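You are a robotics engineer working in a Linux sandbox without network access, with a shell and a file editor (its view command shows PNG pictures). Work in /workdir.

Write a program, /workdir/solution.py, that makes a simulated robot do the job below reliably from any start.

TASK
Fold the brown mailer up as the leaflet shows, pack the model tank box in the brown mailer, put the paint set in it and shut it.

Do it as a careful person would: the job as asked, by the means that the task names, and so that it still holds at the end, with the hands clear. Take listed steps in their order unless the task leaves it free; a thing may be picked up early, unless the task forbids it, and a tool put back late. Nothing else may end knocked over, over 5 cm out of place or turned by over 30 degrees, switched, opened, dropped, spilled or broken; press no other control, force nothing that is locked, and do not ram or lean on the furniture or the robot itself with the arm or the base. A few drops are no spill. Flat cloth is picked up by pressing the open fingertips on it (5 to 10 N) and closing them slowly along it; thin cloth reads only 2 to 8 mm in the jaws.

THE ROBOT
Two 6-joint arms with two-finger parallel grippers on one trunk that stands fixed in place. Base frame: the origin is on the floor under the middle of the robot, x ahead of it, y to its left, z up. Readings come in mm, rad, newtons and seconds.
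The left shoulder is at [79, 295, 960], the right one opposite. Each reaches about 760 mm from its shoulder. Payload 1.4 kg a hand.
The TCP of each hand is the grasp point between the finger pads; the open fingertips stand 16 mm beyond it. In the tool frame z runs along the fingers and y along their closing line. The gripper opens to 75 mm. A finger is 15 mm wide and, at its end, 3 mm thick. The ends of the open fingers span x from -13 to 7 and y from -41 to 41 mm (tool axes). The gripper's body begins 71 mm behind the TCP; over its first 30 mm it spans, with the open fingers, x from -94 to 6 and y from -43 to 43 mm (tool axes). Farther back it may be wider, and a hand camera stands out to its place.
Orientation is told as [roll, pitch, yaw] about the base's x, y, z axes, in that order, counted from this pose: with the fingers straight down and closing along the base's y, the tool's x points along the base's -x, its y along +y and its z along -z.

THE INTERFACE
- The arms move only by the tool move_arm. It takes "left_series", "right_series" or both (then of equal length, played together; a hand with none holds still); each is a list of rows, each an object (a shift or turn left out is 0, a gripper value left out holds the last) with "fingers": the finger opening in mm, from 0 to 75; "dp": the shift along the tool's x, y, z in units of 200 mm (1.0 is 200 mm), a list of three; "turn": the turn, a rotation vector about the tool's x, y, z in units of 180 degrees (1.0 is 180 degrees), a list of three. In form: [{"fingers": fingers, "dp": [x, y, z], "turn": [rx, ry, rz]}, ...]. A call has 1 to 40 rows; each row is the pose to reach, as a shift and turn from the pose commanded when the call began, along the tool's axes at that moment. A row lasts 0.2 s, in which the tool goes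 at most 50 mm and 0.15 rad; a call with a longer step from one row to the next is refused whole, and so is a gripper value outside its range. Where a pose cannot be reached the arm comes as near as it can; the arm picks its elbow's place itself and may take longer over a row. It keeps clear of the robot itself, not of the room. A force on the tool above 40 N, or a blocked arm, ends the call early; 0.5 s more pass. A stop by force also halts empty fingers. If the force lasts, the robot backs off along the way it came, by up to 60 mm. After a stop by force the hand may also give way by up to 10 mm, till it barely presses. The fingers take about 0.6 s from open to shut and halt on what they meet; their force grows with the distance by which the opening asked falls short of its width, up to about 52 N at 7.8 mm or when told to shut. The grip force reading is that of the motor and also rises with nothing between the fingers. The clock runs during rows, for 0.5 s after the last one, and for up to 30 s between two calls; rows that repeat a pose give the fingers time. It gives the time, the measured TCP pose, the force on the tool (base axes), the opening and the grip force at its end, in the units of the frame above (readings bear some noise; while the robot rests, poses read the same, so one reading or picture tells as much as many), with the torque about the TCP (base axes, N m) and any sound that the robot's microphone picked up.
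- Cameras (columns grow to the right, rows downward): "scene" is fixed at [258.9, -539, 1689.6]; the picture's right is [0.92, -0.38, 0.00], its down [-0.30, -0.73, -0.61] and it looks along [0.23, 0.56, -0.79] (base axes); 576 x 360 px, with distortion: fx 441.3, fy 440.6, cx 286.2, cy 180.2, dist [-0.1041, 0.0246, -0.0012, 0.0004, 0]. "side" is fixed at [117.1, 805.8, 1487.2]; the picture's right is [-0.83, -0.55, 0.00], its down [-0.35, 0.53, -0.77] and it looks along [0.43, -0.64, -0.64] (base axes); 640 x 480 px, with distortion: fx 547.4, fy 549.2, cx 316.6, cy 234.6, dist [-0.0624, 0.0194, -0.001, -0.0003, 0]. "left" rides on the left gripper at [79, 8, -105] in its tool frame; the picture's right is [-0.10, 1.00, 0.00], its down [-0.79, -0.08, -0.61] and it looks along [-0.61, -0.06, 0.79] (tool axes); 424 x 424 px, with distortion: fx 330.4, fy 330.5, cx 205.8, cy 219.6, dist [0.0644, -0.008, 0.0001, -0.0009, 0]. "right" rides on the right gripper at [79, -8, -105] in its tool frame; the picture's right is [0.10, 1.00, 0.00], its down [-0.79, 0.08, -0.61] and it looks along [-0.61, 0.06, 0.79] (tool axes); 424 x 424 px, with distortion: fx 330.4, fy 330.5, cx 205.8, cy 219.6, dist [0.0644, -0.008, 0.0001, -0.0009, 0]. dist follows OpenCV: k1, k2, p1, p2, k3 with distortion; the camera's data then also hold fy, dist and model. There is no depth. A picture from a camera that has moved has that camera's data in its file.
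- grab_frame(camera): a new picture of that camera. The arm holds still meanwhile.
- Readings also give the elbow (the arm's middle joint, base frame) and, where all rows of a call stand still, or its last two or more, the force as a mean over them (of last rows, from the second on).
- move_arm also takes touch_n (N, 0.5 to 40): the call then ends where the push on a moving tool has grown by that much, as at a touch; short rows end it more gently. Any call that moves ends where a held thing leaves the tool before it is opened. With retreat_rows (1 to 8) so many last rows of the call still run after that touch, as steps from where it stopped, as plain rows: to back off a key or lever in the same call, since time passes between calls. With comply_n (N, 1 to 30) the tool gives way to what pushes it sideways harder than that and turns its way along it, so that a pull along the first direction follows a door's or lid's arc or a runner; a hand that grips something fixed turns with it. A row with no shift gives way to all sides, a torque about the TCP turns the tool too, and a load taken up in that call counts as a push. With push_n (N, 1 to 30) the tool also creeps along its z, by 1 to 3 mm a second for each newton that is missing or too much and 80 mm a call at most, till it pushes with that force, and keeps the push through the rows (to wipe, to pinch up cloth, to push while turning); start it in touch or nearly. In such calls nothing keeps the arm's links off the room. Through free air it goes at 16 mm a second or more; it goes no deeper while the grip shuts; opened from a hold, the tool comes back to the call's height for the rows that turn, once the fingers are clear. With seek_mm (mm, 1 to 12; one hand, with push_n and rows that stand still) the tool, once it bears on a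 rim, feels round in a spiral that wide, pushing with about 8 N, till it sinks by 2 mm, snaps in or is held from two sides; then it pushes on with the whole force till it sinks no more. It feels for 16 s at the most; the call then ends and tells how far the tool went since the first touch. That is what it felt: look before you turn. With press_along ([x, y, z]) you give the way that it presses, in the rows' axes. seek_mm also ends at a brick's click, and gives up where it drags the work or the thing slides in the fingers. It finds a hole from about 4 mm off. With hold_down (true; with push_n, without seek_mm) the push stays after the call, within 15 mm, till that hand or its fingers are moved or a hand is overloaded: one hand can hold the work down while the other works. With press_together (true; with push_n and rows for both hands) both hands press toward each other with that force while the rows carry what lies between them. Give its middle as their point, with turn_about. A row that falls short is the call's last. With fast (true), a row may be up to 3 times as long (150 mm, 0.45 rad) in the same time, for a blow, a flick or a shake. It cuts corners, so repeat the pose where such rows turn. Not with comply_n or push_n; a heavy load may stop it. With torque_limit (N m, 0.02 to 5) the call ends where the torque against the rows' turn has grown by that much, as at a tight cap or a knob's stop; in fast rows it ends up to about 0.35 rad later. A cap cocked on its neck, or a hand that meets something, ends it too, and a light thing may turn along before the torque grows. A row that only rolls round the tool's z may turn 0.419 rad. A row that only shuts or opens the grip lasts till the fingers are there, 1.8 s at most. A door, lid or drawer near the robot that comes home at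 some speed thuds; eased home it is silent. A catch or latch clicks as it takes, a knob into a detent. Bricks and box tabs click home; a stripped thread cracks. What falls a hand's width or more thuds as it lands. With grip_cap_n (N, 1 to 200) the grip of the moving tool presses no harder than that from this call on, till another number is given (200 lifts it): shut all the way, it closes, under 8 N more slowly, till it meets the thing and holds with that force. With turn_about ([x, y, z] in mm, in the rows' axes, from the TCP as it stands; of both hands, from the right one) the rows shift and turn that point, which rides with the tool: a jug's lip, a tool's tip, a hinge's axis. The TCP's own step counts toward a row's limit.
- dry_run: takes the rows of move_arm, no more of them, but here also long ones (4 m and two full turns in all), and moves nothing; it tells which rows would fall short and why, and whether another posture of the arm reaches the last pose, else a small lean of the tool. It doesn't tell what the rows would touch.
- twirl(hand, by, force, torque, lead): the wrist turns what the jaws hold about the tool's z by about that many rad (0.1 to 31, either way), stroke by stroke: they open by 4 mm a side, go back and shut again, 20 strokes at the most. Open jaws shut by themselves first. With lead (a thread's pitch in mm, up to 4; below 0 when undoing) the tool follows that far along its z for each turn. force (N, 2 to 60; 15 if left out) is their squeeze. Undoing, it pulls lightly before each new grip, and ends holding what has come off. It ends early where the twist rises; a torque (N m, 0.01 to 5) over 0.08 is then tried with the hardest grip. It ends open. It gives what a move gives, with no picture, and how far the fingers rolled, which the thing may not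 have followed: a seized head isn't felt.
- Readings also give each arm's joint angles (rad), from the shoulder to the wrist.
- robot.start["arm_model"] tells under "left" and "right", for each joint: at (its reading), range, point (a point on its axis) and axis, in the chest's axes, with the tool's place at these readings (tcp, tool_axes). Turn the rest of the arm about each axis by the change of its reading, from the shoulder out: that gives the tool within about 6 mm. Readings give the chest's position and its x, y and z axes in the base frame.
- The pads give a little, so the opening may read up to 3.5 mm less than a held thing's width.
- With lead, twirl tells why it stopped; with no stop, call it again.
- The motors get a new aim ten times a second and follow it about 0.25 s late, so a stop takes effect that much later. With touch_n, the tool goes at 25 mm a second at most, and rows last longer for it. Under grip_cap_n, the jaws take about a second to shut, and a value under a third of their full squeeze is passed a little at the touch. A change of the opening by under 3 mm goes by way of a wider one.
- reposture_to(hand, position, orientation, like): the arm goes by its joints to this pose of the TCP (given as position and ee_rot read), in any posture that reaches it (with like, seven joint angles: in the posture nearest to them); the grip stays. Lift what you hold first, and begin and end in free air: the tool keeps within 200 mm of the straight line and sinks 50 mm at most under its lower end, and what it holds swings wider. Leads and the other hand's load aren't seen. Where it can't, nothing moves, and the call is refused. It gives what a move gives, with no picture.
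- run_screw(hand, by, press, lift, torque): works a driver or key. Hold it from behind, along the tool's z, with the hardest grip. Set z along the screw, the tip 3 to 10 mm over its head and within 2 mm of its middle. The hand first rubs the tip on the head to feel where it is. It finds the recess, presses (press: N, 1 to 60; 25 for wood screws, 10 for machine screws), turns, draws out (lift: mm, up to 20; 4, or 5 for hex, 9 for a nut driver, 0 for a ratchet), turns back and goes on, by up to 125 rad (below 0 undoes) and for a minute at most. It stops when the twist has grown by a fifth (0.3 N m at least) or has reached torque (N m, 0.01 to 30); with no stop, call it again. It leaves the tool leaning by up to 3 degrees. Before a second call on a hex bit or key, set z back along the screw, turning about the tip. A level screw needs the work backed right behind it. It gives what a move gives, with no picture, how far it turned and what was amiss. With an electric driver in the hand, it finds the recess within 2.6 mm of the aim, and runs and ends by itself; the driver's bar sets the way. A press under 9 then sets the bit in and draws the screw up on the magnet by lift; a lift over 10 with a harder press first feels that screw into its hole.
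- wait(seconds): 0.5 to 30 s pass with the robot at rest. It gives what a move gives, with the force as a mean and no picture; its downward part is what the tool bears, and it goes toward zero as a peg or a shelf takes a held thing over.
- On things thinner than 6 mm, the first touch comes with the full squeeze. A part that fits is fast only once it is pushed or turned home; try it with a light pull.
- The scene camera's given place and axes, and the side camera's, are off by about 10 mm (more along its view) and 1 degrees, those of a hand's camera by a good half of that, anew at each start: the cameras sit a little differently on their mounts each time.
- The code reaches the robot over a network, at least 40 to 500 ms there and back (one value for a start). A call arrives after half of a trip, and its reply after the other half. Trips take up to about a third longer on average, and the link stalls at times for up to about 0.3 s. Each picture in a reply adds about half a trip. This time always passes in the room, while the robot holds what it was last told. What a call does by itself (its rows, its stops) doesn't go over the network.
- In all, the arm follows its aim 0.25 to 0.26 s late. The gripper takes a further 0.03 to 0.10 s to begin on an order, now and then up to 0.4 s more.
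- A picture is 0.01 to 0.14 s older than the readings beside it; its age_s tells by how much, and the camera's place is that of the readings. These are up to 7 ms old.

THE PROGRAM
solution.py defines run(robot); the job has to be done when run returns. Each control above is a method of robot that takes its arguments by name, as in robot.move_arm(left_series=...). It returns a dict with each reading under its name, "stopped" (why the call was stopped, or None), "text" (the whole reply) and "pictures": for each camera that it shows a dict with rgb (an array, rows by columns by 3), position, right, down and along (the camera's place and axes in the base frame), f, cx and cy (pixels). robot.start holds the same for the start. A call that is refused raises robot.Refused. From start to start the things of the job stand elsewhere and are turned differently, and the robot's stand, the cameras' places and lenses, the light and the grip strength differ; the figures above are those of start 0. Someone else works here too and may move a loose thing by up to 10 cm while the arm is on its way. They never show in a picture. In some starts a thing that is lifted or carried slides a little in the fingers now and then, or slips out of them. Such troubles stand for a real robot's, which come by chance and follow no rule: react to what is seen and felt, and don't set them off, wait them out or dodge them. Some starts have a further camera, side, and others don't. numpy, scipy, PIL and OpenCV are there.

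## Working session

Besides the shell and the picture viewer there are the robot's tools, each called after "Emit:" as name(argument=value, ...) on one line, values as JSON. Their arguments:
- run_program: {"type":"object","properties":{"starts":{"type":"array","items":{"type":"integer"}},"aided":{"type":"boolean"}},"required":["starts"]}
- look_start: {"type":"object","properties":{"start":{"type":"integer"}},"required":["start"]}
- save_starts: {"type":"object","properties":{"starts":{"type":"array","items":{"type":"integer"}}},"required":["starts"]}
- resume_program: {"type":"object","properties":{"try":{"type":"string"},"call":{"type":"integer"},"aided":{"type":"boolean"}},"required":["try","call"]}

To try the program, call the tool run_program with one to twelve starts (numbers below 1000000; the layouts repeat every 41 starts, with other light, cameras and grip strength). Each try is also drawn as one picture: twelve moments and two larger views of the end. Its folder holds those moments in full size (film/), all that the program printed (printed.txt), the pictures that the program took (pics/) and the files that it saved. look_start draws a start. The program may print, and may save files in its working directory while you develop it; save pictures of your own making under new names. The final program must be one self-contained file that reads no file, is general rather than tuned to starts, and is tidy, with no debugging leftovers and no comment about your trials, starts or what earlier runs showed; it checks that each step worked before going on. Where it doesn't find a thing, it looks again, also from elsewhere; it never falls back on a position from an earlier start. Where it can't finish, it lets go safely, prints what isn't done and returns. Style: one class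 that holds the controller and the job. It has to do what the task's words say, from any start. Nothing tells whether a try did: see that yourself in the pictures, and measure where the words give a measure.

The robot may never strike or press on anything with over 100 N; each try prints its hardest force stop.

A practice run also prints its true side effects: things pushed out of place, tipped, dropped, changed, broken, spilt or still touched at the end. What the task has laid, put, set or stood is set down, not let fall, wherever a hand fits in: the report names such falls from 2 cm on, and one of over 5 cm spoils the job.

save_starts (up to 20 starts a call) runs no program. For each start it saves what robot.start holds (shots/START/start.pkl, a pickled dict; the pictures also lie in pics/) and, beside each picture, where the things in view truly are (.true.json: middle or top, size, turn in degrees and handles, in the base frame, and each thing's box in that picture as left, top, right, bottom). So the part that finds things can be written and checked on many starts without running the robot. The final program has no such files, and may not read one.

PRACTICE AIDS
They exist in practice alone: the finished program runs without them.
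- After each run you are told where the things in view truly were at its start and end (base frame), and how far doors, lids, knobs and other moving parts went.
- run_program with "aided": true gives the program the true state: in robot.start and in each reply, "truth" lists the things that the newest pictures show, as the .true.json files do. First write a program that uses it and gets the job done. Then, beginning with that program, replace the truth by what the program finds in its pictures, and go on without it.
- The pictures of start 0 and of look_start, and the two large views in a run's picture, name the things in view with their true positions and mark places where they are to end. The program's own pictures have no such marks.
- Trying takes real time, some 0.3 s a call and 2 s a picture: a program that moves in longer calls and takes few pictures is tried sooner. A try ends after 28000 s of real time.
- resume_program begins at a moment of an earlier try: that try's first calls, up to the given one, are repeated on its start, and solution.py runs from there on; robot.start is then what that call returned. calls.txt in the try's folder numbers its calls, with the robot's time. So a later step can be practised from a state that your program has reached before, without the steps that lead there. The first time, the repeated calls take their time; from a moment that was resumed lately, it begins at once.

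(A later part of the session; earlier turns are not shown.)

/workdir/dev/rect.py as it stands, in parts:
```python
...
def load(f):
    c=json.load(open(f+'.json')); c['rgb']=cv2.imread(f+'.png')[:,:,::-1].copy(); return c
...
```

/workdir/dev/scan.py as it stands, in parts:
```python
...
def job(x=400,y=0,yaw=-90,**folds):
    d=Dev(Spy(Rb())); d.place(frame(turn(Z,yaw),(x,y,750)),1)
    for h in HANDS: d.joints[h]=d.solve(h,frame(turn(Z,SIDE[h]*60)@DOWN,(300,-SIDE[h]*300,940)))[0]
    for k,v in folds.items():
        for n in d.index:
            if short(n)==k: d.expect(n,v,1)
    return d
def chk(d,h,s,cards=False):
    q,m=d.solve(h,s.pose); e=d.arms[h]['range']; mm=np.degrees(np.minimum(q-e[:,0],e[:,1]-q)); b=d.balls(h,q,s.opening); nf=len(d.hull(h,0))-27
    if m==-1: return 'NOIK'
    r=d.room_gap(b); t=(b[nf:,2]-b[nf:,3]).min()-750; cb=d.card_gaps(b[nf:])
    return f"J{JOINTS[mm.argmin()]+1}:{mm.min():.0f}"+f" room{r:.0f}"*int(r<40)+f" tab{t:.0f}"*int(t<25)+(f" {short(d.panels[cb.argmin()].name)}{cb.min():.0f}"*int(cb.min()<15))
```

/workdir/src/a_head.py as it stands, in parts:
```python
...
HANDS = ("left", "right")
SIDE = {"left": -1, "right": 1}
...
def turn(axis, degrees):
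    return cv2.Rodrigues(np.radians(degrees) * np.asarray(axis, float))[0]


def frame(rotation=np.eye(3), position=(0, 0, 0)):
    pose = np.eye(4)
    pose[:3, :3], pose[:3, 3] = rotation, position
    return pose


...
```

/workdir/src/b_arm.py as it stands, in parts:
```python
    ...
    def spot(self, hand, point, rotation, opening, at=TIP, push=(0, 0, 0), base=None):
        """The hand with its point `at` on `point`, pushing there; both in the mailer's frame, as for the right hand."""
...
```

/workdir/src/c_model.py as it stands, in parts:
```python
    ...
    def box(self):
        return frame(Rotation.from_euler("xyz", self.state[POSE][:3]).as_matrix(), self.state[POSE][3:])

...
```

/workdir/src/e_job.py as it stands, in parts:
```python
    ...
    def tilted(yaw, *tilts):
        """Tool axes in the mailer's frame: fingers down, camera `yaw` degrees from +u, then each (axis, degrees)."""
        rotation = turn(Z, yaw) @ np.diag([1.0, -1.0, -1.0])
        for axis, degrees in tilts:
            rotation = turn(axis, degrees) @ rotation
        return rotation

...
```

```bash
cd /workdir; cat dev/mk.py dev/common.py dev/s3.py dev/mock.py dev/scan.py; ls dev; cat dev/harness.py
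```

```text
"mk.py script [run tag] -> solution.py"
import sys,glob,pickle,zlib,base64
src=''.join(open(f).read() for f in sorted(glob.glob('/workdir/src/[a-y]_*.py')))
if sys.argv[1]=='final': open('/workdir/solution.py','w').write(src+open('/workdir/src/z_tail.py').read()); sys.exit()
st='STATE=None;CALL=0'
if len(sys.argv)>2:
    d=glob.glob(f'/workdir/runs/{sys.argv[2]}*')[0]; n,b=pickle.load(open(d+'/saves.pkl','rb'))[sys.argv[3]]; st=f"STATE={base64.b64encode(zlib.compress(b))!r};CALL={n}"; print('resume',d,n)
open('/workdir/solution.py','w').write(src+'\nMOCK=False;'+st+'\n'+open('/workdir/dev/harness.py').read()+open('/workdir/dev/common.py').read()+open(f'/workdir/dev/{sys.argv[1]}.py').read())
def pinch(d,h,p,way,pitch,rolls,cap=12,F=12,r0=-2,yaw=0):
    "way=-1 front, +1 back"
    rot=lambda a:d.tilted(0,(V,pitch),(Z,yaw),(U,a*way))
    at=(5,37.5*way,15.3); p=np.array(p,float)
    d.travel(**{h:d.spot(h,p+[0,0,20],rot(r0),75,at)}); d.settle(h)
    p[2]+=d.land(h,d.spot(h,p,rot(r0),75,at,push=(0,0,-F))); d.tip(h,at,f'press {p[2]:.1f}')
    g=d.grip(h,55,cap=cap); d.tip(h,at,'shut')
    if MOCK: g=67
    at=(5,g/2*way,15.3)
    for a in rolls:
        d.move(**{h:d.spot(h,p,rot(a),55,at,push=(0,0,-F))}); d.st(f"roll{a} op {d.reading[h+'_opening']} N {d.reading[h+'_grip_force']}",h)
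        if d.reading[h+'_opening']<57 and not MOCK: break
    d.grip(h,75); d.leave(h,d.here(h,(0,0,30)))
def lookflat(d,h):
    d.travel(**{h:d.spot(h,(70,0,110),d.tilted(0,(V,10),(U,15)),75)})
    n=d.fit(d.snap(h),(15,8,5,3,3)); print('fit',n,d.state[POSE][3:],np.degrees(d.state[38]))
def fw(u,r,a,off=0):
    c,s=polar(a); return np.array([u,-51.5-r*c-off*s,1.5+r*s-off*c])
def fork(d,h,u=40,pitch=15,lean=42):
    a0=d.fold('front'); R=d.tilted(0,(V,pitch),(U,lean)); top=90-lean
    depth=min(25,(fw(u,60.3,a0,1.5)[2]-2)/np.cos(np.radians(lean)))
    at=lambda g:(5,g/2,15.3); r=60.3
    P=lambda a:fw(u,60.3,a,1.5)-depth*np.array([0,-np.sin(np.radians(lean)),np.cos(np.radians(lean))])
    d.travel(**{h:d.spot(h,P(a0)+[0,-18,22],R,40,at(40))})
    d.move(pace=10,**{h:d.spot(h,P(a0)+[0,-16,0],R,40,at(40))}); d.settle(h); d.tip(h,at(40),'before')
    d.move(pace=6,**{h:[d.spot(h,P(a0)+[0,1,0],R,40,at(40)),d.spot(h,P(a0)+[0,2,0],R,22,at(22))]}); d.tip(h,at(22),'under'); d.st('under',h)
    gs=lambda a:3+depth*np.tan(np.radians(top-a))
    d.move(pace=8,cap=15,rest=2,**{h:[d.spot(h,P(a),R,0,at(gs(a))) for a in np.linspace(a0,top,4)]}); d.tip(h,at(3),'forked'); d.st('forked',h)
    d.grip(h,0,cap=200); d.tip(h,at(3),'firm')
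    return 60.3-depth
def sandwich(d,h,u,r,a,pitch,F=3,g=0):
    return d.spot(h,fw(u,r,a),d.tilted(0,(V,pitch),(U,90-a)),g,(5,0,15.3),push=(0,0,-F))
def drag(d,target,L=9):
    now=d.box(); c=now[:3,3]
    dy=np.degrees(rotvec(target[:3,:3]@now[:3,:3].T))[2]
    h='left' if c[1]+target[1,3]>0 else 'right'
    way=(d.arms[h]['points'][0]-(c+target[:3,3])/2)*SIDE[h]
    b=np.degrees(np.arctan2(way[1],way[0]))-dy/2
    R=d.tilted(0,(V,15)); at=(5,0,15.3); F=np.array((0,0,-L))
    B0=frame(turn(Z,b),c); B1=frame(turn(Z,b+dy),target[:3,3]); p=np.array([0,0,3.])
    d.travel(**{h:d.spot(h,(0,0,25),R,75,at,base=B0)})
    p[2]+=d.land(h,d.spot(h,p,R,75,at,F,base=B0)); d.tip(h,at,'press',B0)
    pull=B1[:3,:3].T@unit(B1[:3,3]-c)*[SIDE[h],1,1]*0.45*L
    for k in range(3):
        d.move(pace=15,rest=1,**{h:d.spot(h,p,R,75,at,F+pull,base=B1)}); d.tip(h,at,'dragged',B1)
        miss=carry(inverse(B1)@d.tool(h),at)*[SIDE[h],1,0]
        if np.linalg.norm(miss)<5: break
        pull=pull-0.12*miss
    d.leave(h,d.here(h,(0,0,30))); d.place(target,10)
    return h
def wall(u,r,al,phi,off=0):
    c,s=polar(al); c2,s2=polar(al+phi)
    return np.array([u,51.5-103*c-r*c2-off*s2,1.5+103*s+r*s2-off*c2])
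def script(d):
    A,B='left','right'
    
    RB=d.tilted(0,(V,30),(U,5)); at=(5,0,15.3)
    d.travel(**{B:d.spot(B,(70,92,25),RB,0,at)}); d.land(B,d.spot(B,(70,92,3),RB,0,at,push=(0,0,-9))); d.tip(B,at,'hold')
    a0=d.fold('front'); lean=16; u=28; pitch=22; R=d.tilted(0,(V,pitch),(U,lean)); top=90-lean
    down=np.array([0,np.sin(np.radians(lean)),-np.cos(np.radians(lean))])
    depth=min(25,(wall(u,60.3,0,a0,1.5)[2]-2)/-down[2]); ao=lambda g:(5,g/2,15.3)
    P=lambda a,dd=depth:wall(u,60.3,0,a,1.5)+dd*down
    d.travel(**{A:d.spot(A,P(a0)+[0,-10,22],R,60,ao(60))})
    d.move(pace=10,**{A:d.spot(A,P(a0)+[0,-7,0],R,60,ao(60))}); d.settle(A); d.tip(A,ao(60),'before')
    d.move(pace=6,**{A:[d.spot(A,P(a0),R,60,ao(60))]+[d.spot(A,P(a),R,60,ao(60),push=(0,2,0)) for a in np.linspace(a0,top,6)]}); d.tip(A,ao(60),'arc'); d.st('arc',A)
    d.move(pace=10,**{A:[d.spot(A,P(top,30),R,60,ao(60))]+[d.spot(A,P(top,30),R,g,ao(g)) for g in (45,30,15)]+[d.spot(A,P(top,30),R,0,ao(3))]},cap=200); d.grip(A,0); d.tip(A,ao(3),'firm'); d.st('firm',A)
    S=lambda al,phi,F=0:d.spot(A,wall(u,30.3,al,phi),d.tilted(0,(V,pitch),(U,90-al-phi)),0,at,push=(0,0,-F))
    d.move(**{A:[S(al,phi) for al,phi in ((15,60),(30,48),(45,37))]}); d.st('lift','side')
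    d.move(**{A:[S(al,phi) for al,phi in ((60,26),(75,15))]}); d.st('lift','side'); d.tip(A,at,'top'); d.tip(B,at,'hold')
    d.leave(B,d.spot(B,(130,100,60),RB,0,at)); d.park(B)
    d.move(**{A:[S(al,phi) for al,phi in ((60,26),(45,40),(30,55),(15,72),(0,90))]}); d.st('down','side')
    d.place(frame(turn(Z,-80),(395,0,750)),3); d.expect('back',45,5)
    d.move(**{A:[S(0,90)]+[S(0,phi,3) for phi in (100,110,120)]}); d.st('bent','side')
    d.move(**{A:[S(0,phi) for phi in (105,90)]}); d.grip(A,40); d.leave(A,d.here(A,(0,0,50))); d.st('free','side'); d.sync()
    d.save('f2')
"offline dry run of solution.py with perfect arms: prints margins per call"
import sys,pickle,numpy as np,traceback
G={}; exec(compile(open('/workdir/solution.py').read().replace('MOCK=False','MOCK=True'),'solution.py','exec'),G); globals().update({k:v for k,v in G.items() if not k.startswith('__')})
class Rb:
    class Refused(Exception): pass
    start=pickle.load(open('/workdir/shots/6/start.pkl','rb'))
def play(s,tracks,cap=None):
    N=len(next(iter(tracks.values()))); best={}; rep=[]
    for k in range(N):
        for h,t in tracks.items(): s.joints[h],s.opening[h],s.wrench[h]=t[k]
        for h in tracks:
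            q=s.joints[h]; b=s.balls(h,q,s.opening[h]); g=s.gaps(h,q,s.opening[h]); e=s.arms[h]['range']; m=np.degrees(np.minimum(q-e[:,0],e[:,1]-q)); cg=s.card_gaps(b); nf=len(s.hull(h,0))-27
            B=best.setdefault(h,dict(j=np.full(6,999.),g=np.full(4,999.),c=np.full(17,999.),cb=np.full(17,999.),t=999))
            B['j']=np.minimum(B['j'],m); B['g']=np.minimum(B['g'],g); B['c']=np.minimum(B['c'],cg); B['cb']=np.minimum(B['cb'],s.card_gaps(b[nf:])); B['t']=min(B['t'],(b[nf:,2]-b[nf:,3]).min()-750)
    f=[x for x in traceback.extract_stack() if x.filename=='solution.py' and x.name not in('move','travel','grip','run','park')][-1]
    for h,B in best.items():
        j=B['j'].argmin(); nm=lambda c,t:','.join(f"{short(s.panels[i].name)}:{c[i]:.0f}" for i in np.argsort(c)[:4] if c[i]<t)
        print(f"{f.name}:{f.lineno} {h[0]} n{N} J{JOINTS[j]+1}:{B['j'][j]:.0f}",f"room{B['g'][2]:.0f}"*int(B['g'][2]<40),f"ARM{B['g'][3]:.0f}"*int(B['g'][3]<40),f"bodytable{B['t']:.0f}"*int(B['t']<25),'fing',nm(B['c'],6),'| BODY '+nm(B['cb'],14) if B['cb'].min()<14 else '')
    s.reading=dict(s.reading); s.rows=getattr(s,'rows',0)+N+4
    for h in HANDS: s.reading[h+'_opening']=max(3,s.opening[h])
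Dev.play=play; Dev.settle=lambda s,*h:None; Dev.read_joints=lambda s,h:s.joints[h] if hasattr(s,'joints') and h in s.joints else MailerJob.read_joints(s,h)
Dev.snap=lambda s,c:None; Dev.fit=lambda s,*a,**k:200; Dev.learn_fingertips=lambda s,*a:None; Dev.look=lambda s,*a,**k:True
if __name__=='__main__': G['run'](Rb())
import sys; sys.argv=['x']
exec(open('/workdir/dev/mock.py').read().split("if __name__")[0])
def job(x=400,y=0,yaw=-90,**folds):
    d=Dev(Spy(Rb())); d.place(frame(turn(Z,yaw),(x,y,750)),1)
    for h in HANDS: d.joints[h]=d.solve(h,frame(turn(Z,SIDE[h]*60)@DOWN,(300,-SIDE[h]*300,940)))[0]
    for k,v in folds.items():
        for n in d.index:
            if short(n)==k: d.expect(n,v,1)
    return d
def chk(d,h,s,cards=False):
    q,m=d.solve(h,s.pose); e=d.arms[h]['range']; mm=np.degrees(np.minimum(q-e[:,0],e[:,1]-q)); b=d.balls(h,q,s.opening); nf=len(d.hull(h,0))-27
    if m==-1: return 'NOIK'
    r=d.room_gap(b); t=(b[nf:,2]-b[nf:,3]).min()-750; cb=d.card_gaps(b[nf:])
    return f"J{JOINTS[mm.argmin()]+1}:{mm.min():.0f}"+f" room{r:.0f}"*int(r<40)+f" tab{t:.0f}"*int(t<25)+(f" {short(d.panels[cb.argmin()].name)}{cb.min():.0f}"*int(cb.min()<15))
cal.py
cal2.py
calfit.pkl
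caps.npy
common.py
e1.py
e10.py
e2.py
e3.py
e4.py
e5.py
e6.py
e7.py
e8.py
e9.py
fing.py
fitc.py
flat.py
geom.py
harness.py
kin.py
lib0.py
mk.py
mock.py
mont.py
rect.py
rect2.py
s1.py
s2.py
s3.py
scan.py
survey.py
top.py
zoom.py

import pickle,base64,zlib,time,traceback,sys
np.set_printoptions(precision=1,suppress=True,linewidth=220)
TN={'front':'front wall','back':'back wall','lid':'lid','tuck':'tuck flap'}
for _h in HANDS: TN.update({f'{_h} {a}':f'{_h} {b}' for a,b in(('front ear','front ear'),('back ear','back ear'),('outer','outer wall'),('top','wall top'),('inner','inner wall'),('wing','lid wing'))})
def short(n): return ''.join(w[0] for w in n.split()) if ' ' in n else n
class Spy:
    def __init__(s,robot,n=0): s.r=robot; s.n=n; s.start=robot.start; s.Refused=robot.Refused; s.truth=robot.start.get('truth',[])
    def __getattr__(s,k):
        def f(**kw):
            r=getattr(s.r,k)(**kw); s.n+=1; s.truth=r.get('truth',s.truth)
            for l in r['text'].split('\n'):
                if k!='grab_frame' and k!='dry_run' and (not l.startswith(('left_','right_','chest','clock','stopped: no','stopped: None')) and 'joints allow' not in l and l.strip()): print('  TXT',s.n,l[:300])
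            return r
        return f
class Dev(MailerJob):
    log=[]; saves={}; bias=(2,2.5)
    def T(s): return {t['name'].replace('brown mailer ',''):t for t in s.robot.truth}
    def peek(s,cam='side'):
        if MOCK: return
        s.snap(cam)
    def st(s,tag='',cam=None):
        if MOCK: return
        if cam: s.peek(cam)
        T=s.T(); m=T.get('brown mailer')
        print(f"[{s.robot.n} t{s.reading['clock']:.0f}]",tag,(m['centre'],m['yaw'],m['tilt']) if m else None,' '.join(f"{short(n)}={T[t]['now']:.1f}" for n,t in TN.items() if t in T and abs(T[t]['now'])>.7))
    def sync(s,doubt=2):
        if MOCK: return
        T=s.T(); m=T.get('brown mailer')
        if m:
            s.place(frame(turn(Z,m['yaw']),np.add(m['centre'],(*s.bias,0))),doubt)
        for n,t in TN.items():
            if t in T: s.expect(n,T[t]['now'],.5)
    def tip(s,h,at=TIP,tag='',base=None):
        if MOCK: return
        B=inverse(s.box() if base is None else base); a=np.array(at)*[1,SIDE[h],1]; m=np.array([SIDE[h],1,1])
        p=carry(B@s.tool(h),a)*m; w=carry(B@s.here(h).pose,a)*m
        print('    ',tag,h,'tip',p,'miss',p-w,'rot',np.degrees(rotvec(B[:3,:3]@s.tool(h)[:3,:3]@s.here(h).pose[:3,:3].T@B[:3,:3].T)),'F',B[:3,:3]@s.reading[h+'_contact_force']*m,'op',s.reading[h+'_opening'],s.reading[h+'_grip_force'])
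    def snap(s,camera):
        shot=MailerJob.snap(s,camera); r=s.reading
        s.log.append(dict(n=s.robot.n,camera=camera,shot={k:v for k,v in shot.items() if k in('camera','pose','rgb','focal','centre','dist','joints','opening')},truth=s.robot.truth,state=s.state.copy(),spread=s.spread.copy(),opening=dict(s.opening),joints=dict(s.joints),where=[f.name for f in traceback.extract_stack()[-5:-1]]))
        return shot
    def save(s,tag):
        s.saves[tag]=(s.robot.n,pickle.dumps({k:v for k,v in s.__dict__.items() if k not in('robot','reading','panels','marks','index')})); print('== checkpoint',tag,'call',s.robot.n)
def run(robot):
    d=Dev(Spy(robot)); t=time.time()
    if STATE: d.__dict__.update(pickle.loads(zlib.decompress(base64.b64decode(STATE)))); d.robot.n=CALL
    try: script(d)
    except Trouble as e: print('TROUBLE',e); print(''.join(traceback.format_tb(e.__traceback__)[1:4])); d.st('at trouble')
    finally:
        if not MOCK: pickle.dump(d.saves,open('saves.pkl','wb')); pickle.dump((d.log,robot.start.get('arm_model')),open('log.pkl','wb')); print('real s',round(time.time()-t))
```

View /workdir/start0/pics/000_scene.png

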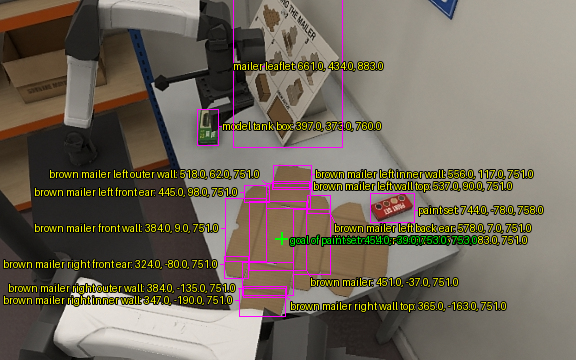

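View /workdir/start0/pics/000_side.png

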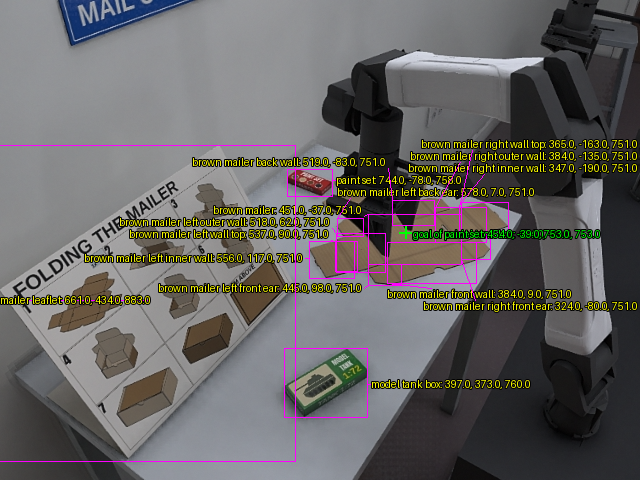

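```bash
cd /workdir; ls runs | tail -40; ls runs/031*; cat runs/031*/printed.txt | head -40; cat shots/6/pics/000_side.true.json 2>/dev/null | head -c 5000; ls shots/6 shots/6/pics; nproc; free -g; python -c "import mujoco" 
```

```text
004_start6
005_start6
006_start6
007_start6
008_start6
009_start6
010_start6
011_start6
012_start6
013_start6
014_start6
015_start6
016_start6
017_start6
018_start6
019_start2
019_start20
019_start6
020_start6
021_start6
022_start6
023_start6
024_start6
025_start6
026_start6
027_start6
028_start6
029_start6
030_start6
031_start6
calls.txt
film
film.png
log.pkl
pics
printed.txt
saves.pkl
solution.py
     hold right tip [71.5 89.9  0.9] miss [ 1.5 -2.1 -1.8] rot [-0.1 -0.5  0.1] F [-0.6 -0.1  7.6] op 0.1 38.0
     before left tip [  29.5 -118.5    3.1] miss [ 1.5 -1.7  1.1] rot [-0.4  0.4 -0.1] F [ 4.  -4.2  7.2] op 59.9 0.4
     arc left tip [ 46.4 -86.6  41.6] miss [ 18.4 -18.7 -11.6] rot [-3.7  3.8  0. ] F [ 5.4 -6.6 -0.1] op 60.4 1.9
[55 t88] arc ([430.0, -16.0, 761.0], -92.0, 10) front=9.9 back=9.9
     firm left tip [ 30.3 -62.2  27.7] miss [ 2.3 -0.9 -2.5] rot [-0.3  0.3 -0.3] F [-1.5  2.5 -2. ] op 0.0 40.0
[58 t91] firm ([439.0, -12.0, 752.0], -96.0, 0) front=5.9
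[60 t92] lift ([439.0, -12.0, 752.0], -96.0, 0) front=5.9
[62 t94] lift ([439.0, -12.0, 752.0], -96.0, 0) front=5.9
     top left tip [ 27.3  25.3 132.6] miss [-0.7  0.5  1.4] rot [-0.2  0.1  0. ] F [ 3.3 -5.7 -0.9] op 0.0 39.9
     hold right tip [73.4 98.5  0.8] miss [ 3.4  6.5 -1.9] rot [ 1.9 -1.   0.1] F [-0.2  0.1  7. ] op 0.1 37.9
[66 t101] down ([437.0, -11.0, 751.0], -96.0, 0) front=5.9
[68 t103] bent ([437.0, -11.0, 751.0], -96.0, 0) front=5.9
[72 t108] free ([437.0, -11.0, 751.0], -96.0, 0) front=5.9
== checkpoint f2 call 72
real s 76
{"time_s": 0.0, "things": [{"name": "brown mailer", "centre": [359.0, -21.0, 751.0], "size": [176.0, 103.0, 3.0], "yaw": -83.0, "tilt": 0, "foot_top_z": [750.0, 753.0], "box": [258, 304, 340, 402]}, {"name": "model tank box", "centre": [369.0, 354.0, 760.0], "size": [125.0, 54.0, 21.0], "yaw": -59.0, "tilt": 0, "foot_top_z": [750.0, 771.0], "box": [327, 177, 368, 224]}, {"name": "brown mailer inside", "top": [363.0, -20.0, 753.0], "size": [132.0, 76.0], "yaw": -83.0}, {"name": "paint set", "centre": [631.0, -86.0, 758.0], "size": [100.0, 44.0, 17.0], "yaw": -169.0, "tilt": 0, "foot_top_z": [750.0, 767.0], "box": [460, 386, 551, 427]}, {"name": "brown mailer left wall top", "centre": [342.0, 131.0, 751.0], "moves": "turns", "axis": [0.99, 0.11, 0.0], "pivot": [343.0, 127.0, 751.0], "now": -0.0, "shut_open": [90.0, 0.0], "box": [285, 276, 338, 278]}, {"name": "brown mailer right front ear", "centre": [292.0, -137.0, 751.0], "handles": [[297.0, -153.0, 751.0]], "moves": "turns", "axis": [-0.99, -0.11, 0.0], "pivot": [287.0, -115.0, 751.0], "now": -0.0, "shut_open": [90.0, 0.0], "box": [212, 397, 257, 431]}, {"name": "brown mailer left inner wall", "centre": [338.0, 164.0, 751.0], "handles": [[336.0, 186.0, 751.0]], "moves": "turns",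 "axis": [0.99, 0.11, 0.0], "pivot": [342.0, 134.0, 751.0], "now": -0.0, "shut_open": [90.0, 0.0], "box": [300, 252, 338, 276]}, {"name": "brown mailer left outer wall", "centre": [346.0, 97.0, 751.0], "moves": "turns", "axis": [0.99, 0.11, 0.0], "pivot": [349.0, 67.0, 751.0], "now": 0.0, "shut_open": [90.0, 0.0], "box": [272, 278, 340, 305]}, {"name": "brown mailer right outer wall", "centre": [373.0, -139.0, 751.0], "moves": "turns", "axis": [-0.99, -0.11, 0.0], "pivot": [369.0, -109.0, 751.0], "now": 0.0, "shut_open": [90.0, 0.0], "box": [251, 400, 339, 447]}, {"name": "brown mailer left front ear", "centre": [267.0, 77.0, 751.0], "handles": [[269.0, 94.0, 751.0]], "moves": "turns", "axis": [0.99, 0.11, 0.0], "pivot": [268.0, 54.0, 751.0], "now": -0.0, "shut_open": [90.0, 0.0], "box": [234, 285, 273, 305]}, {"name": "brown mailer front wall", "centre": [278.0, -30.0, 751.0], "moves": "turns", "axis": [-0.11, 0.99, 0.0], "pivot": [308.0, -27.0, 751.0], "now": 0.0, "shut_open": [90.0, 0.0], "box": [212, 304, 273, 399]}, {"name": "brown mailer right wall top", "centre": [377.0, -173.0, 751.0], "moves": "turns", "axis": [-0.99, -0.11, 0.0], "pivot": [376.0, -169.0, 751.0], "now": -0.0, "shut_open": [90.0, 0.0], "box": [254, 443, 336, 450]}, {"name": "brown mailer right inner wall", "centre": [381.0, -206.0, 751.0], "handles": [[383.0, -228.0, 751.0]], "moves": "turns", "axis": [-0.99, -0.11, 0.0], "pivot": [377.0, -176.0, 751.0], "now": -0.0, "shut_open": [90.0, 0.0], "box": [251, 447, 335, 487]}, {"name": "brown mailer left back ear", "centre": [427.0, 95.0, 751.0], "handles": [[422.0, 111.0, 751.0]], "moves": "turns", "axis": [0.99, 0.11, 0.0], "pivot": [432.0, 73.0, 751.0], "now": 0.0, "shut_open": [90.0, 0.0], "box": [341, 286, 378, 307]}, {"name": "brown mailer right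 back ear", "centre": [452.0, -119.0, 751.0], "handles": [[450.0, -136.0, 751.0]], "moves": "turns", "axis": [-0.99, -0.11, 0.0], "pivot": [451.0, -96.0, 751.0], "now": 0.0, "shut_open": [90.0, 0.0], "box": [341, 400, 384, 434]}, {"name": "brown mailer back wall", "centre": [441.0, -12.0, 751.0], "moves": "turns", "axis": [0.11, -0.99, 0.0], "pivot": [411.0, -15.0, 751.0], "now": -0.0, "shut_open": [90.0, 0.0], "box": [339, 306, 387, 402]}]}shots/6:
pics
start.pkl

shots/6/pics:
000_left.json
000_left.png
000_left.true.json
000_right.json
000_right.png
000_right.true.json
000_scene.json
000_scene.png
000_scene.true.json
000_side.json
000_side.png
000_side.true.json
2
               total        used        free      shared  buff/cache   available
Mem:               3           0           3           0           0           3
Swap:              0           0           0
```

```bash
cd /workdir; cat dev/survey.py dev/top.py; cat dev/s1.py | head -12; cat > /tmp/l.py <<'E'
import json,glob
for n in range(41):
    T={}
    for f in glob.glob(f'/workdir/shots/{n}/pics/*.true.json'):
        for t in json.load(open(f))['things']: T[t['name']]=t
    g=lambda k:(lambda t:f"({t['centre'][0]:.0f},{t['centre'][1]:.0f},{t.get('yaw',0):.0f})")(T[k]) if k in T else '-'
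    print(n,g('brown mailer'),'T',g('model tank box'),'P',g('paint set'),'L',g('mailer leaflet'),'S'*bool(glob.glob(f'/workdir/shots/{n}/pics/000_side.png')), T['mailer leaflet']['size'] if n<2 else '')
E
python /tmp/l.py
```

```text
import json,glob,pickle,numpy as np,cv2
for s in range(40):
    th={}
    for f in glob.glob(f'shots/{s}/pics/*.true.json'):
        for t in json.load(open(f))['things']: th[t['name']]=t
    d=pickle.load(open(f'shots/{s}/start.pkl','rb'))
    out=[f'{s:2d}']
    for n in th:
        t=th[n]
        if 'size' in t and 'inside' not in n: out.append(f"{n[:8]} {[int(x) for x in t['centre']]} {[int(x) for x in t['size']]} {t['yaw']:.0f}|")
    print(' '.join(sorted(out)), list(d['pictures']))
ims=[cv2.imread(f'shots/{s}/pics/000_scene.png') for s in range(40)]
for k in range(0,40,12):
    g=ims[k:k+12]
    g=[cv2.putText(cv2.resize(i,(576,360)),str(k+j),(5,25),0,1,(0,255,255),2) for j,i in enumerate(g)]
    while len(g)<12: g.append(g[0]*0)
    cv2.imwrite(f'/tmp/m{k}.png',np.vstack([np.hstack(g[i:i+3]) for i in range(0,12,3)]))
from rect import *
import glob
def top(c,s=0.4):
    y,x=np.meshgrid(np.arange(650,-450,-1/s),np.arange(900,100,-1/s))
    P=np.stack([x,y,x*0+750],-1); m=proj(c,P).astype(np.float32)
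    return cv2.remap(c['rgb'][:,:,::-1],m[...,0],m[...,1],cv2.INTER_LINEAR)
ims=[]
for s in range(int(sys.argv[1]),int(sys.argv[2])):
    a=top(load(f'../shots/{s}/pics/000_scene')); b=top(load(f'../shots/{s}/pics/000_side'))
    ga,gb=a.max(2).astype(int),b.max(2).astype(int)
    im=np.where(((ga<60)&(gb>ga))[...,None],b,a).copy()
    for x in range(200,900,100): cv2.line(im,(0,int((900-x)*.4)),(8,int((900-x)*.4)),(0,255,255),1)
    cv2.line(im,(0,240),(440,240),(0,200,0),1); cv2.line(im,(260,0),(260,320),(0,200,0),1)
    cv2.putText(im,str(s),(10,20),0,.7,(0,255,255),2); ims.append(im)
while len(ims)%4: ims.append(ims[0]*0)
cv2.imwrite('/tmp/m.png',np.vstack([np.hstack(ims[i:i+4]) for i in range(0,len(ims),4)]))
def drag(d,target):
    now=d.box(); c=now[:3,3]
    dy=np.degrees(rotvec(target[:3,:3]@now[:3,:3].T))[2]
    h='left' if c[1]+target[1,3]>0 else 'right'
    way=(d.arms[h]['points'][0]-(c+target[:3,3])/2)*SIDE[h]
    b=np.degrees(np.arctan2(way[1],way[0]))-dy/2
    R=d.tilted(0,(V,15)); at=(5,0,14.5); F=np.array((0,0,-7.))
    B0=frame(turn(Z,b),c); B1=frame(turn(Z,b+dy),target[:3,3])
    d.travel(**{h:d.spot(h,(0,0,25),R,75,at,base=B0)}); d.settle(h); d.tip(h,at,'above',B0)
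    d.land(h,d.spot(h,(0,0,3),R,75,at,F,base=B0)); d.tip(h,at,'press',B0)
    way=B1[:3,:3].T@unit(B1[:3,3]-c)*[SIDE[h],1,1]
    for k in (0,1,2,3):
0 (451,-37,-124) T (397,373,-110) P (744,-78,180) L (661,434,-89) S [420.0, 193.0, 265.0]Traceback (most recent call last):
  File "/tmp/l.py", line 7, in <module>
    print(n,g('brown mailer'),'T',g('model tank box'),'P',g('paint set'),'L',g('mailer leaflet'),'S'*bool(glob.glob(f'/workdir/shots/{n}/pics/000_side.png')), T['mailer leaflet']['size'] if n<2 else '')
                                                                                                                                                               ~^^^^^^^^^^^^^^^^^^
KeyError: 'mailer leaflet'
```

```bash
cd /workdir; sed -i "s/, T\['mailer leaflet'\]\['size'\] if n<2 else ''//" /tmp/l.py; python /tmp/l.py; cd dev; python top.py 0 20
```

```text
0 (451,-37,-124) T (397,373,-110) P (744,-78,180) L (661,434,-89) S
1 (441,35,-84) T (449,315,-140) P (556,-229,-12) L - S
2 (356,-88,-91) T (424,237,-168) P (584,-287,-34) L - S
3 (349,-78,-59) T (423,310,-158) P (614,-260,-13) L - S
4 (454,-48,-87) T (373,231,65) P (659,-290,70) L (621,332,-93) S
5 (470,-118,-70) T (468,260,-98) P (662,-249,88) L - S
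6 (359,-21,-83) T (369,354,-59) P (631,-86,-169) L - S
7 (444,130,-117) T (403,473,-8) P (569,-124,-10) L - S
8 (349,1,-99) T (409,294,-100) P (493,-244,148) L - S
9 (456,76,-101) T (555,393,-166) P (767,-129,140) L - S
10 (328,-25,-118) T (384,339,44) P (599,-282,-118) L - S
11 (391,108,-103) T (483,381,-79) P (536,-116,102) L - S
12 (363,-13,-88) T (434,338,78) P (593,-220,4) L (665,378,-86) S
13 (471,-92,-74) T (521,225,-25) P (644,-257,29) L - S
14 (458,8,-67) T (633,314,-71) P (773,-122,55) L - S
15 (352,-45,-82) T (354,335,98) P (644,-171,157) L - S
16 (387,73,-100) T (291,315,15) P (561,-141,175) L (605,436,-91) S
17 (345,-36,-87) T (398,228,156) P (651,-258,27) L (635,336,-87) S
18 (483,-31,14) T (381,296,-120) P (682,-157,89) L - S
19 (419,-96,-88) T (452,211,92) P (593,-261,10) L - S
20 (353,33,-95) T (427,425,-105) P (647,-105,141) L - S
21 (466,30,14) T (483,345,-40) P (528,-206,119) L - S
22 (470,-41,-77) T (453,366,20) P (648,-216,38) L - S
23 (367,-165,-83) T (512,138,85) P (607,-278,28) L (683,263,-87) S
24 (417,3,-70) T (519,394,-165) P (603,-148,140) L - S
25 (330,101,-98) T (378,413,142) P (457,-197,173) L (645,435,-90) S
26 (336,17,-71) T (270,345,-109) P (478,-173,-99) L (580,418,-97) S
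27 (312,-88,-83) T (442,224,-57) P (496,-279,17) L (631,339,-89) S
28 (321,99,-81) T (403,352,-113) P (583,-114,66) L - S
29 (502,38,67) T (522,400,42) P (778,-221,106) L - S
30 (289,29,-111) T (376,435,-77) P (573,-122,-64) L (625,371,-85) S
31 (452,117,-95) T (474,398,135) P (605,-96,8) L - S
32 (367,-10,-92) T (440,268,-35) P (568,-231,-57) L - S
33 (305,57,-99) T (446,275,-77) P (481,-174,-151) L - S
34 (411,-54,-78) T (521,312,136) P (679,-205,-18) L - S
35 (354,-37,-105) T (408,240,-61) P (419,-288,33) L - S
36 (421,-121,-85) T (446,348,60) P (650,-277,6) L - S
37 (462,-80,-56) T (450,283,-81) P (669,-209,-153) L - S
38 (396,11,150) T (373,271,12) P (514,-253,-61) L - S
39 (486,66,-101) T (392,362,78) P (750,-150,178) L - S
40 (379,-60,-82) T (448,194,-66) P (546,-227,-6) L (625,312,-86) S
```

View /tmp/m.png

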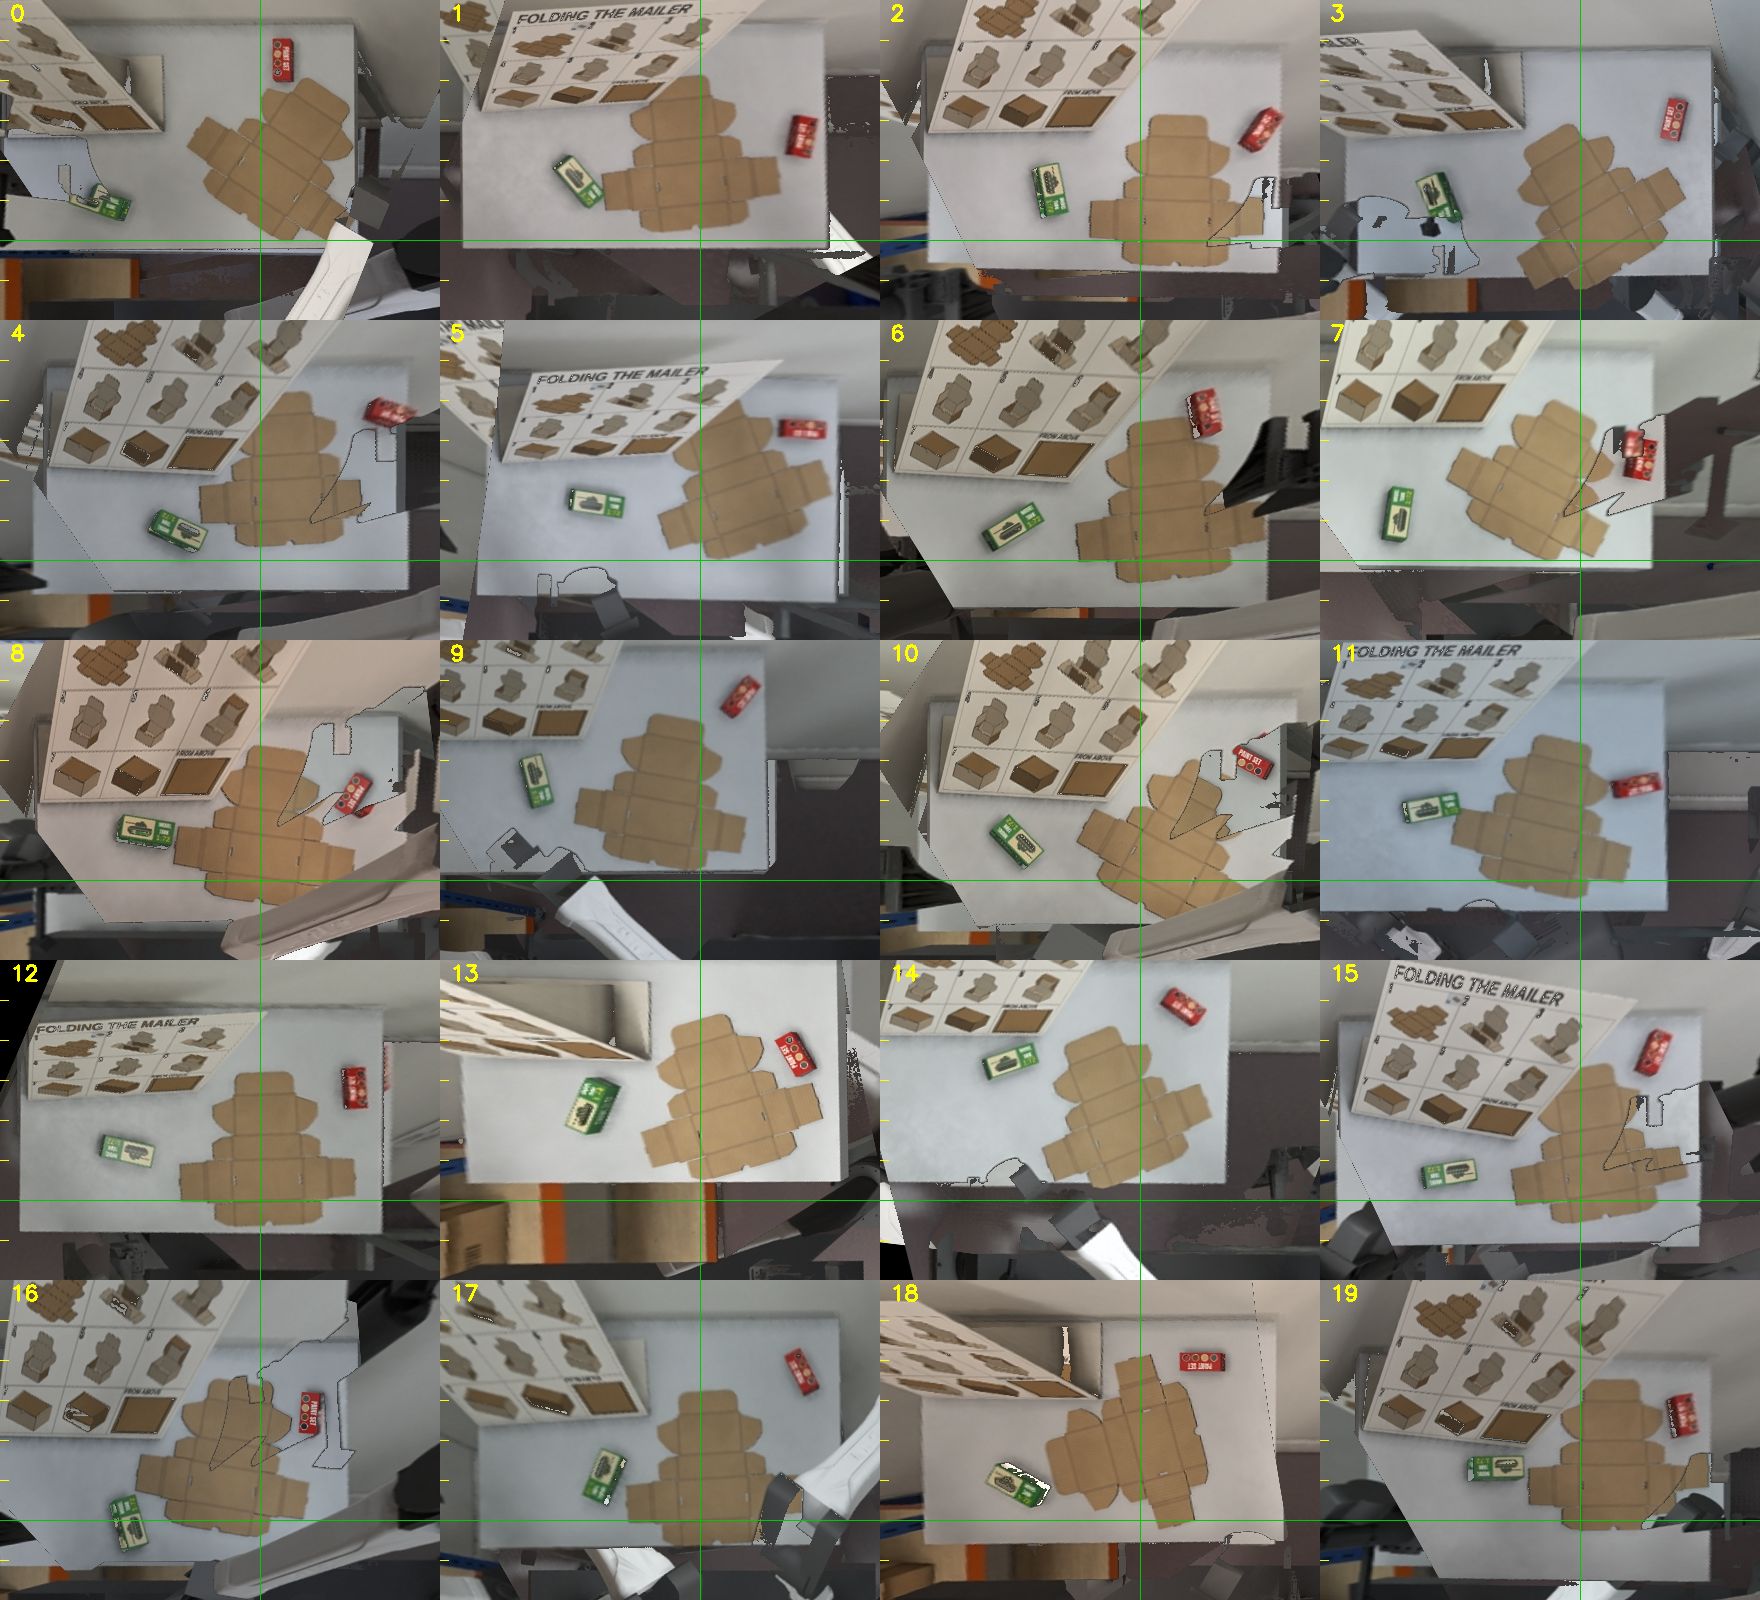

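```bash
cd /workdir
cat > /tmp/sc.py <<'E'
exec(open('/workdir/dev/scan.py').read())
def cf(d,h,u,v): return d.box()@frame(turn(Z,-90*SIDE[h]),(SIDE[h]*u,v,0))
for x,y in ((400,-100),(400,0),(400,100),(430,0),(370,0)):
    d=job(x,y)
    print('mailer',x,y)
    for pitch in (35,45,55):
        print(' wing p',pitch,[chk(d,'right',d.spot('right',(0,-9,3),d.tilted(0,(V,pitch),(U,a)),62,(5,31,15.3),base=cf(d,'right',77,170))) for a in (-2,20,36,45)],
          'fork',[chk(d,'right',d.spot('right',(0,25,20),d.tilted(0,(V,pitch),(U,a)),0,(5,0,15.3),base=cf(d,'right',77,170))) for a in (-30,-50)])
    for h in HANDS:
      for pitch in (15,25):
        print(' inner',h,pitch,[chk(d,h,d.spot(h,(0,-5,3),d.tilted(0,(V,pitch),(U,a)),66,(5,33,15.3),base=cf(d,h,156,25))) for a in (-2,20,36,45)])
E
python /tmp/sc.py
```

```text
mailer 400 -100
 wing p 35 ['J2:72', 'J6:61', 'J6:45', 'J6:37'] fork ['J6:65', 'J6:46 tab25']
 wing p 45 ['J4:69 tab8 ro5', 'J6:59 tab21', 'J6:45', 'J6:37'] fork ['J5:64 tab19', 'J5:50 tab10 ro7']
 wing p 55 ['J5:53 tab-16 ro-19', 'J5:59 tab-2 ro-5', 'J6:46 tab7 ro4', 'J6:40 tab11 ro8'] fork ['J5:44 tab-3 ro-6', 'J5:31 tab-6 ro-9']
 inner left 15 ['J5:61', 'J5:36', 'J5:11', 'NOIK']
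 inner left 25 ['J4:66', 'J5:51', 'J5:29', 'J5:13']
 inner right 15 ['J4:61', 'J5:64', 'J6:50', 'J6:41']
 inner right 25 ['J4:49', 'J4:52', 'J6:47', 'J6:39']
mailer 400 0
 wing p 35 ['J2:66', 'J6:56', 'J4:37', 'NOIK'] fork ['J2:71', 'J6:55 tab25']
 wing p 45 ['J2:70 tab8 ro5', 'J6:53 tab21', 'J6:39', 'J6:32'] fork ['J5:64 tab19', 'J5:46 tab10 ro7']
 wing p 55 ['J5:61 tab-16 ro-19', 'J6:50 tab-2 ro-5', 'J6:38 tab7 ro4', 'J6:32 tab11 ro8'] fork ['J5:46 tab-3 ro-6', 'J5:30 tab-6 ro-9']
 inner left 15 ['J4:66', 'J5:52', 'J5:36', 'J5:25']
 inner left 25 ['J4:54', 'J6:60', 'J6:45', 'J6:38']
 inner right 15 ['J4:66', 'J5:52', 'J5:36', 'J5:25']
 inner right 25 ['J4:54', 'J6:60', 'J6:45', 'J6:38']
mailer 400 100
 wing p 35 ['J2:55', 'NOIK', 'NOIK', 'NOIK'] fork ['J2:65', 'J2:63 tab25']
 wing p 45 ['J2:60 tab8 ro5', 'J4:45 tab21', 'NOIK', 'NOIK'] fork ['J2:68 tab19', 'J5:48 tab10 ro7']
 wing p 55 ['J6:59 tab-16 ro-19', 'J6:44 tab-2 ro-5', 'J6:33 tab7 ro4', 'J6:27 tab11 ro8'] fork ['J5:54 tab-3 ro-6', 'J5:35 tab-6 ro-9']
 inner left 15 ['J4:61', 'J5:64', 'J6:50', 'J6:41']
 inner left 25 ['J4:49', 'J4:52', 'J6:47', 'J6:39']
 inner right 15 ['J5:61', 'J5:36', 'J5:11', 'NOIK']
 inner right 25 ['J4:66', 'J5:51', 'J5:29', 'J5:13']
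mailer 430 0
 wing p 35 ['J2:60', 'J4:45', 'NOIK', 'NOIK'] fork ['J2:66', 'J6:55 tab25']
 wing p 45 ['J2:65 tab8 ro5', 'J6:54 tab21', 'J6:40', 'J6:33'] fork ['J5:69 tab19', 'J5:51 tab10 ro7']
 wing p 55 ['J5:65 tab-16 ro-19', 'J6:52 tab-2 ro-5', 'J6:40 tab7 ro4', 'J6:33 tab11 ro8'] fork ['J5:51 tab-3 ro-6', 'J5:36 tab-6 ro-9']
 inner left 15 ['J5:64', 'J5:48', 'J5:33', 'J5:21']
 inner left 25 ['J4:62', 'J6:60', 'J6:45', 'J6:38']
 inner right 15 ['J5:64', 'J5:48', 'J5:33', 'J5:21']
 inner right 25 ['J4:61', 'J6:60', 'J6:45', 'J6:38']
mailer 370 0
 wing p 35 ['J2:71', 'J6:55', 'J6:41', 'J5:31'] fork ['J4:70', 'J6:56 tab25']
 wing p 45 ['J6:71 tab8 ro5', 'J6:52 tab21', 'J6:38', 'J6:31'] fork ['J5:59 tab19', 'J5:40 tab10 ro7']
 wing p 55 ['J5:57 tab-16 ro-19', 'J6:49 tab-2 ro-5', 'J6:37 tab7 ro4', 'J6:31 tab11 ro8'] fork ['J5:42 tab-3 ro-6', 'J5:25 tab-6 ro-9']
 inner left 15 ['J4:58', 'J5:55', 'J5:38', 'J5:27']
 inner left 25 ['J4:46', 'J4:58', 'J6:45', 'J6:38']
 inner right 15 ['J4:58', 'J5:55', 'J5:38', 'J5:27']
 inner right 25 ['J4:46', 'J4:58', 'J6:45', 'J6:38']
```

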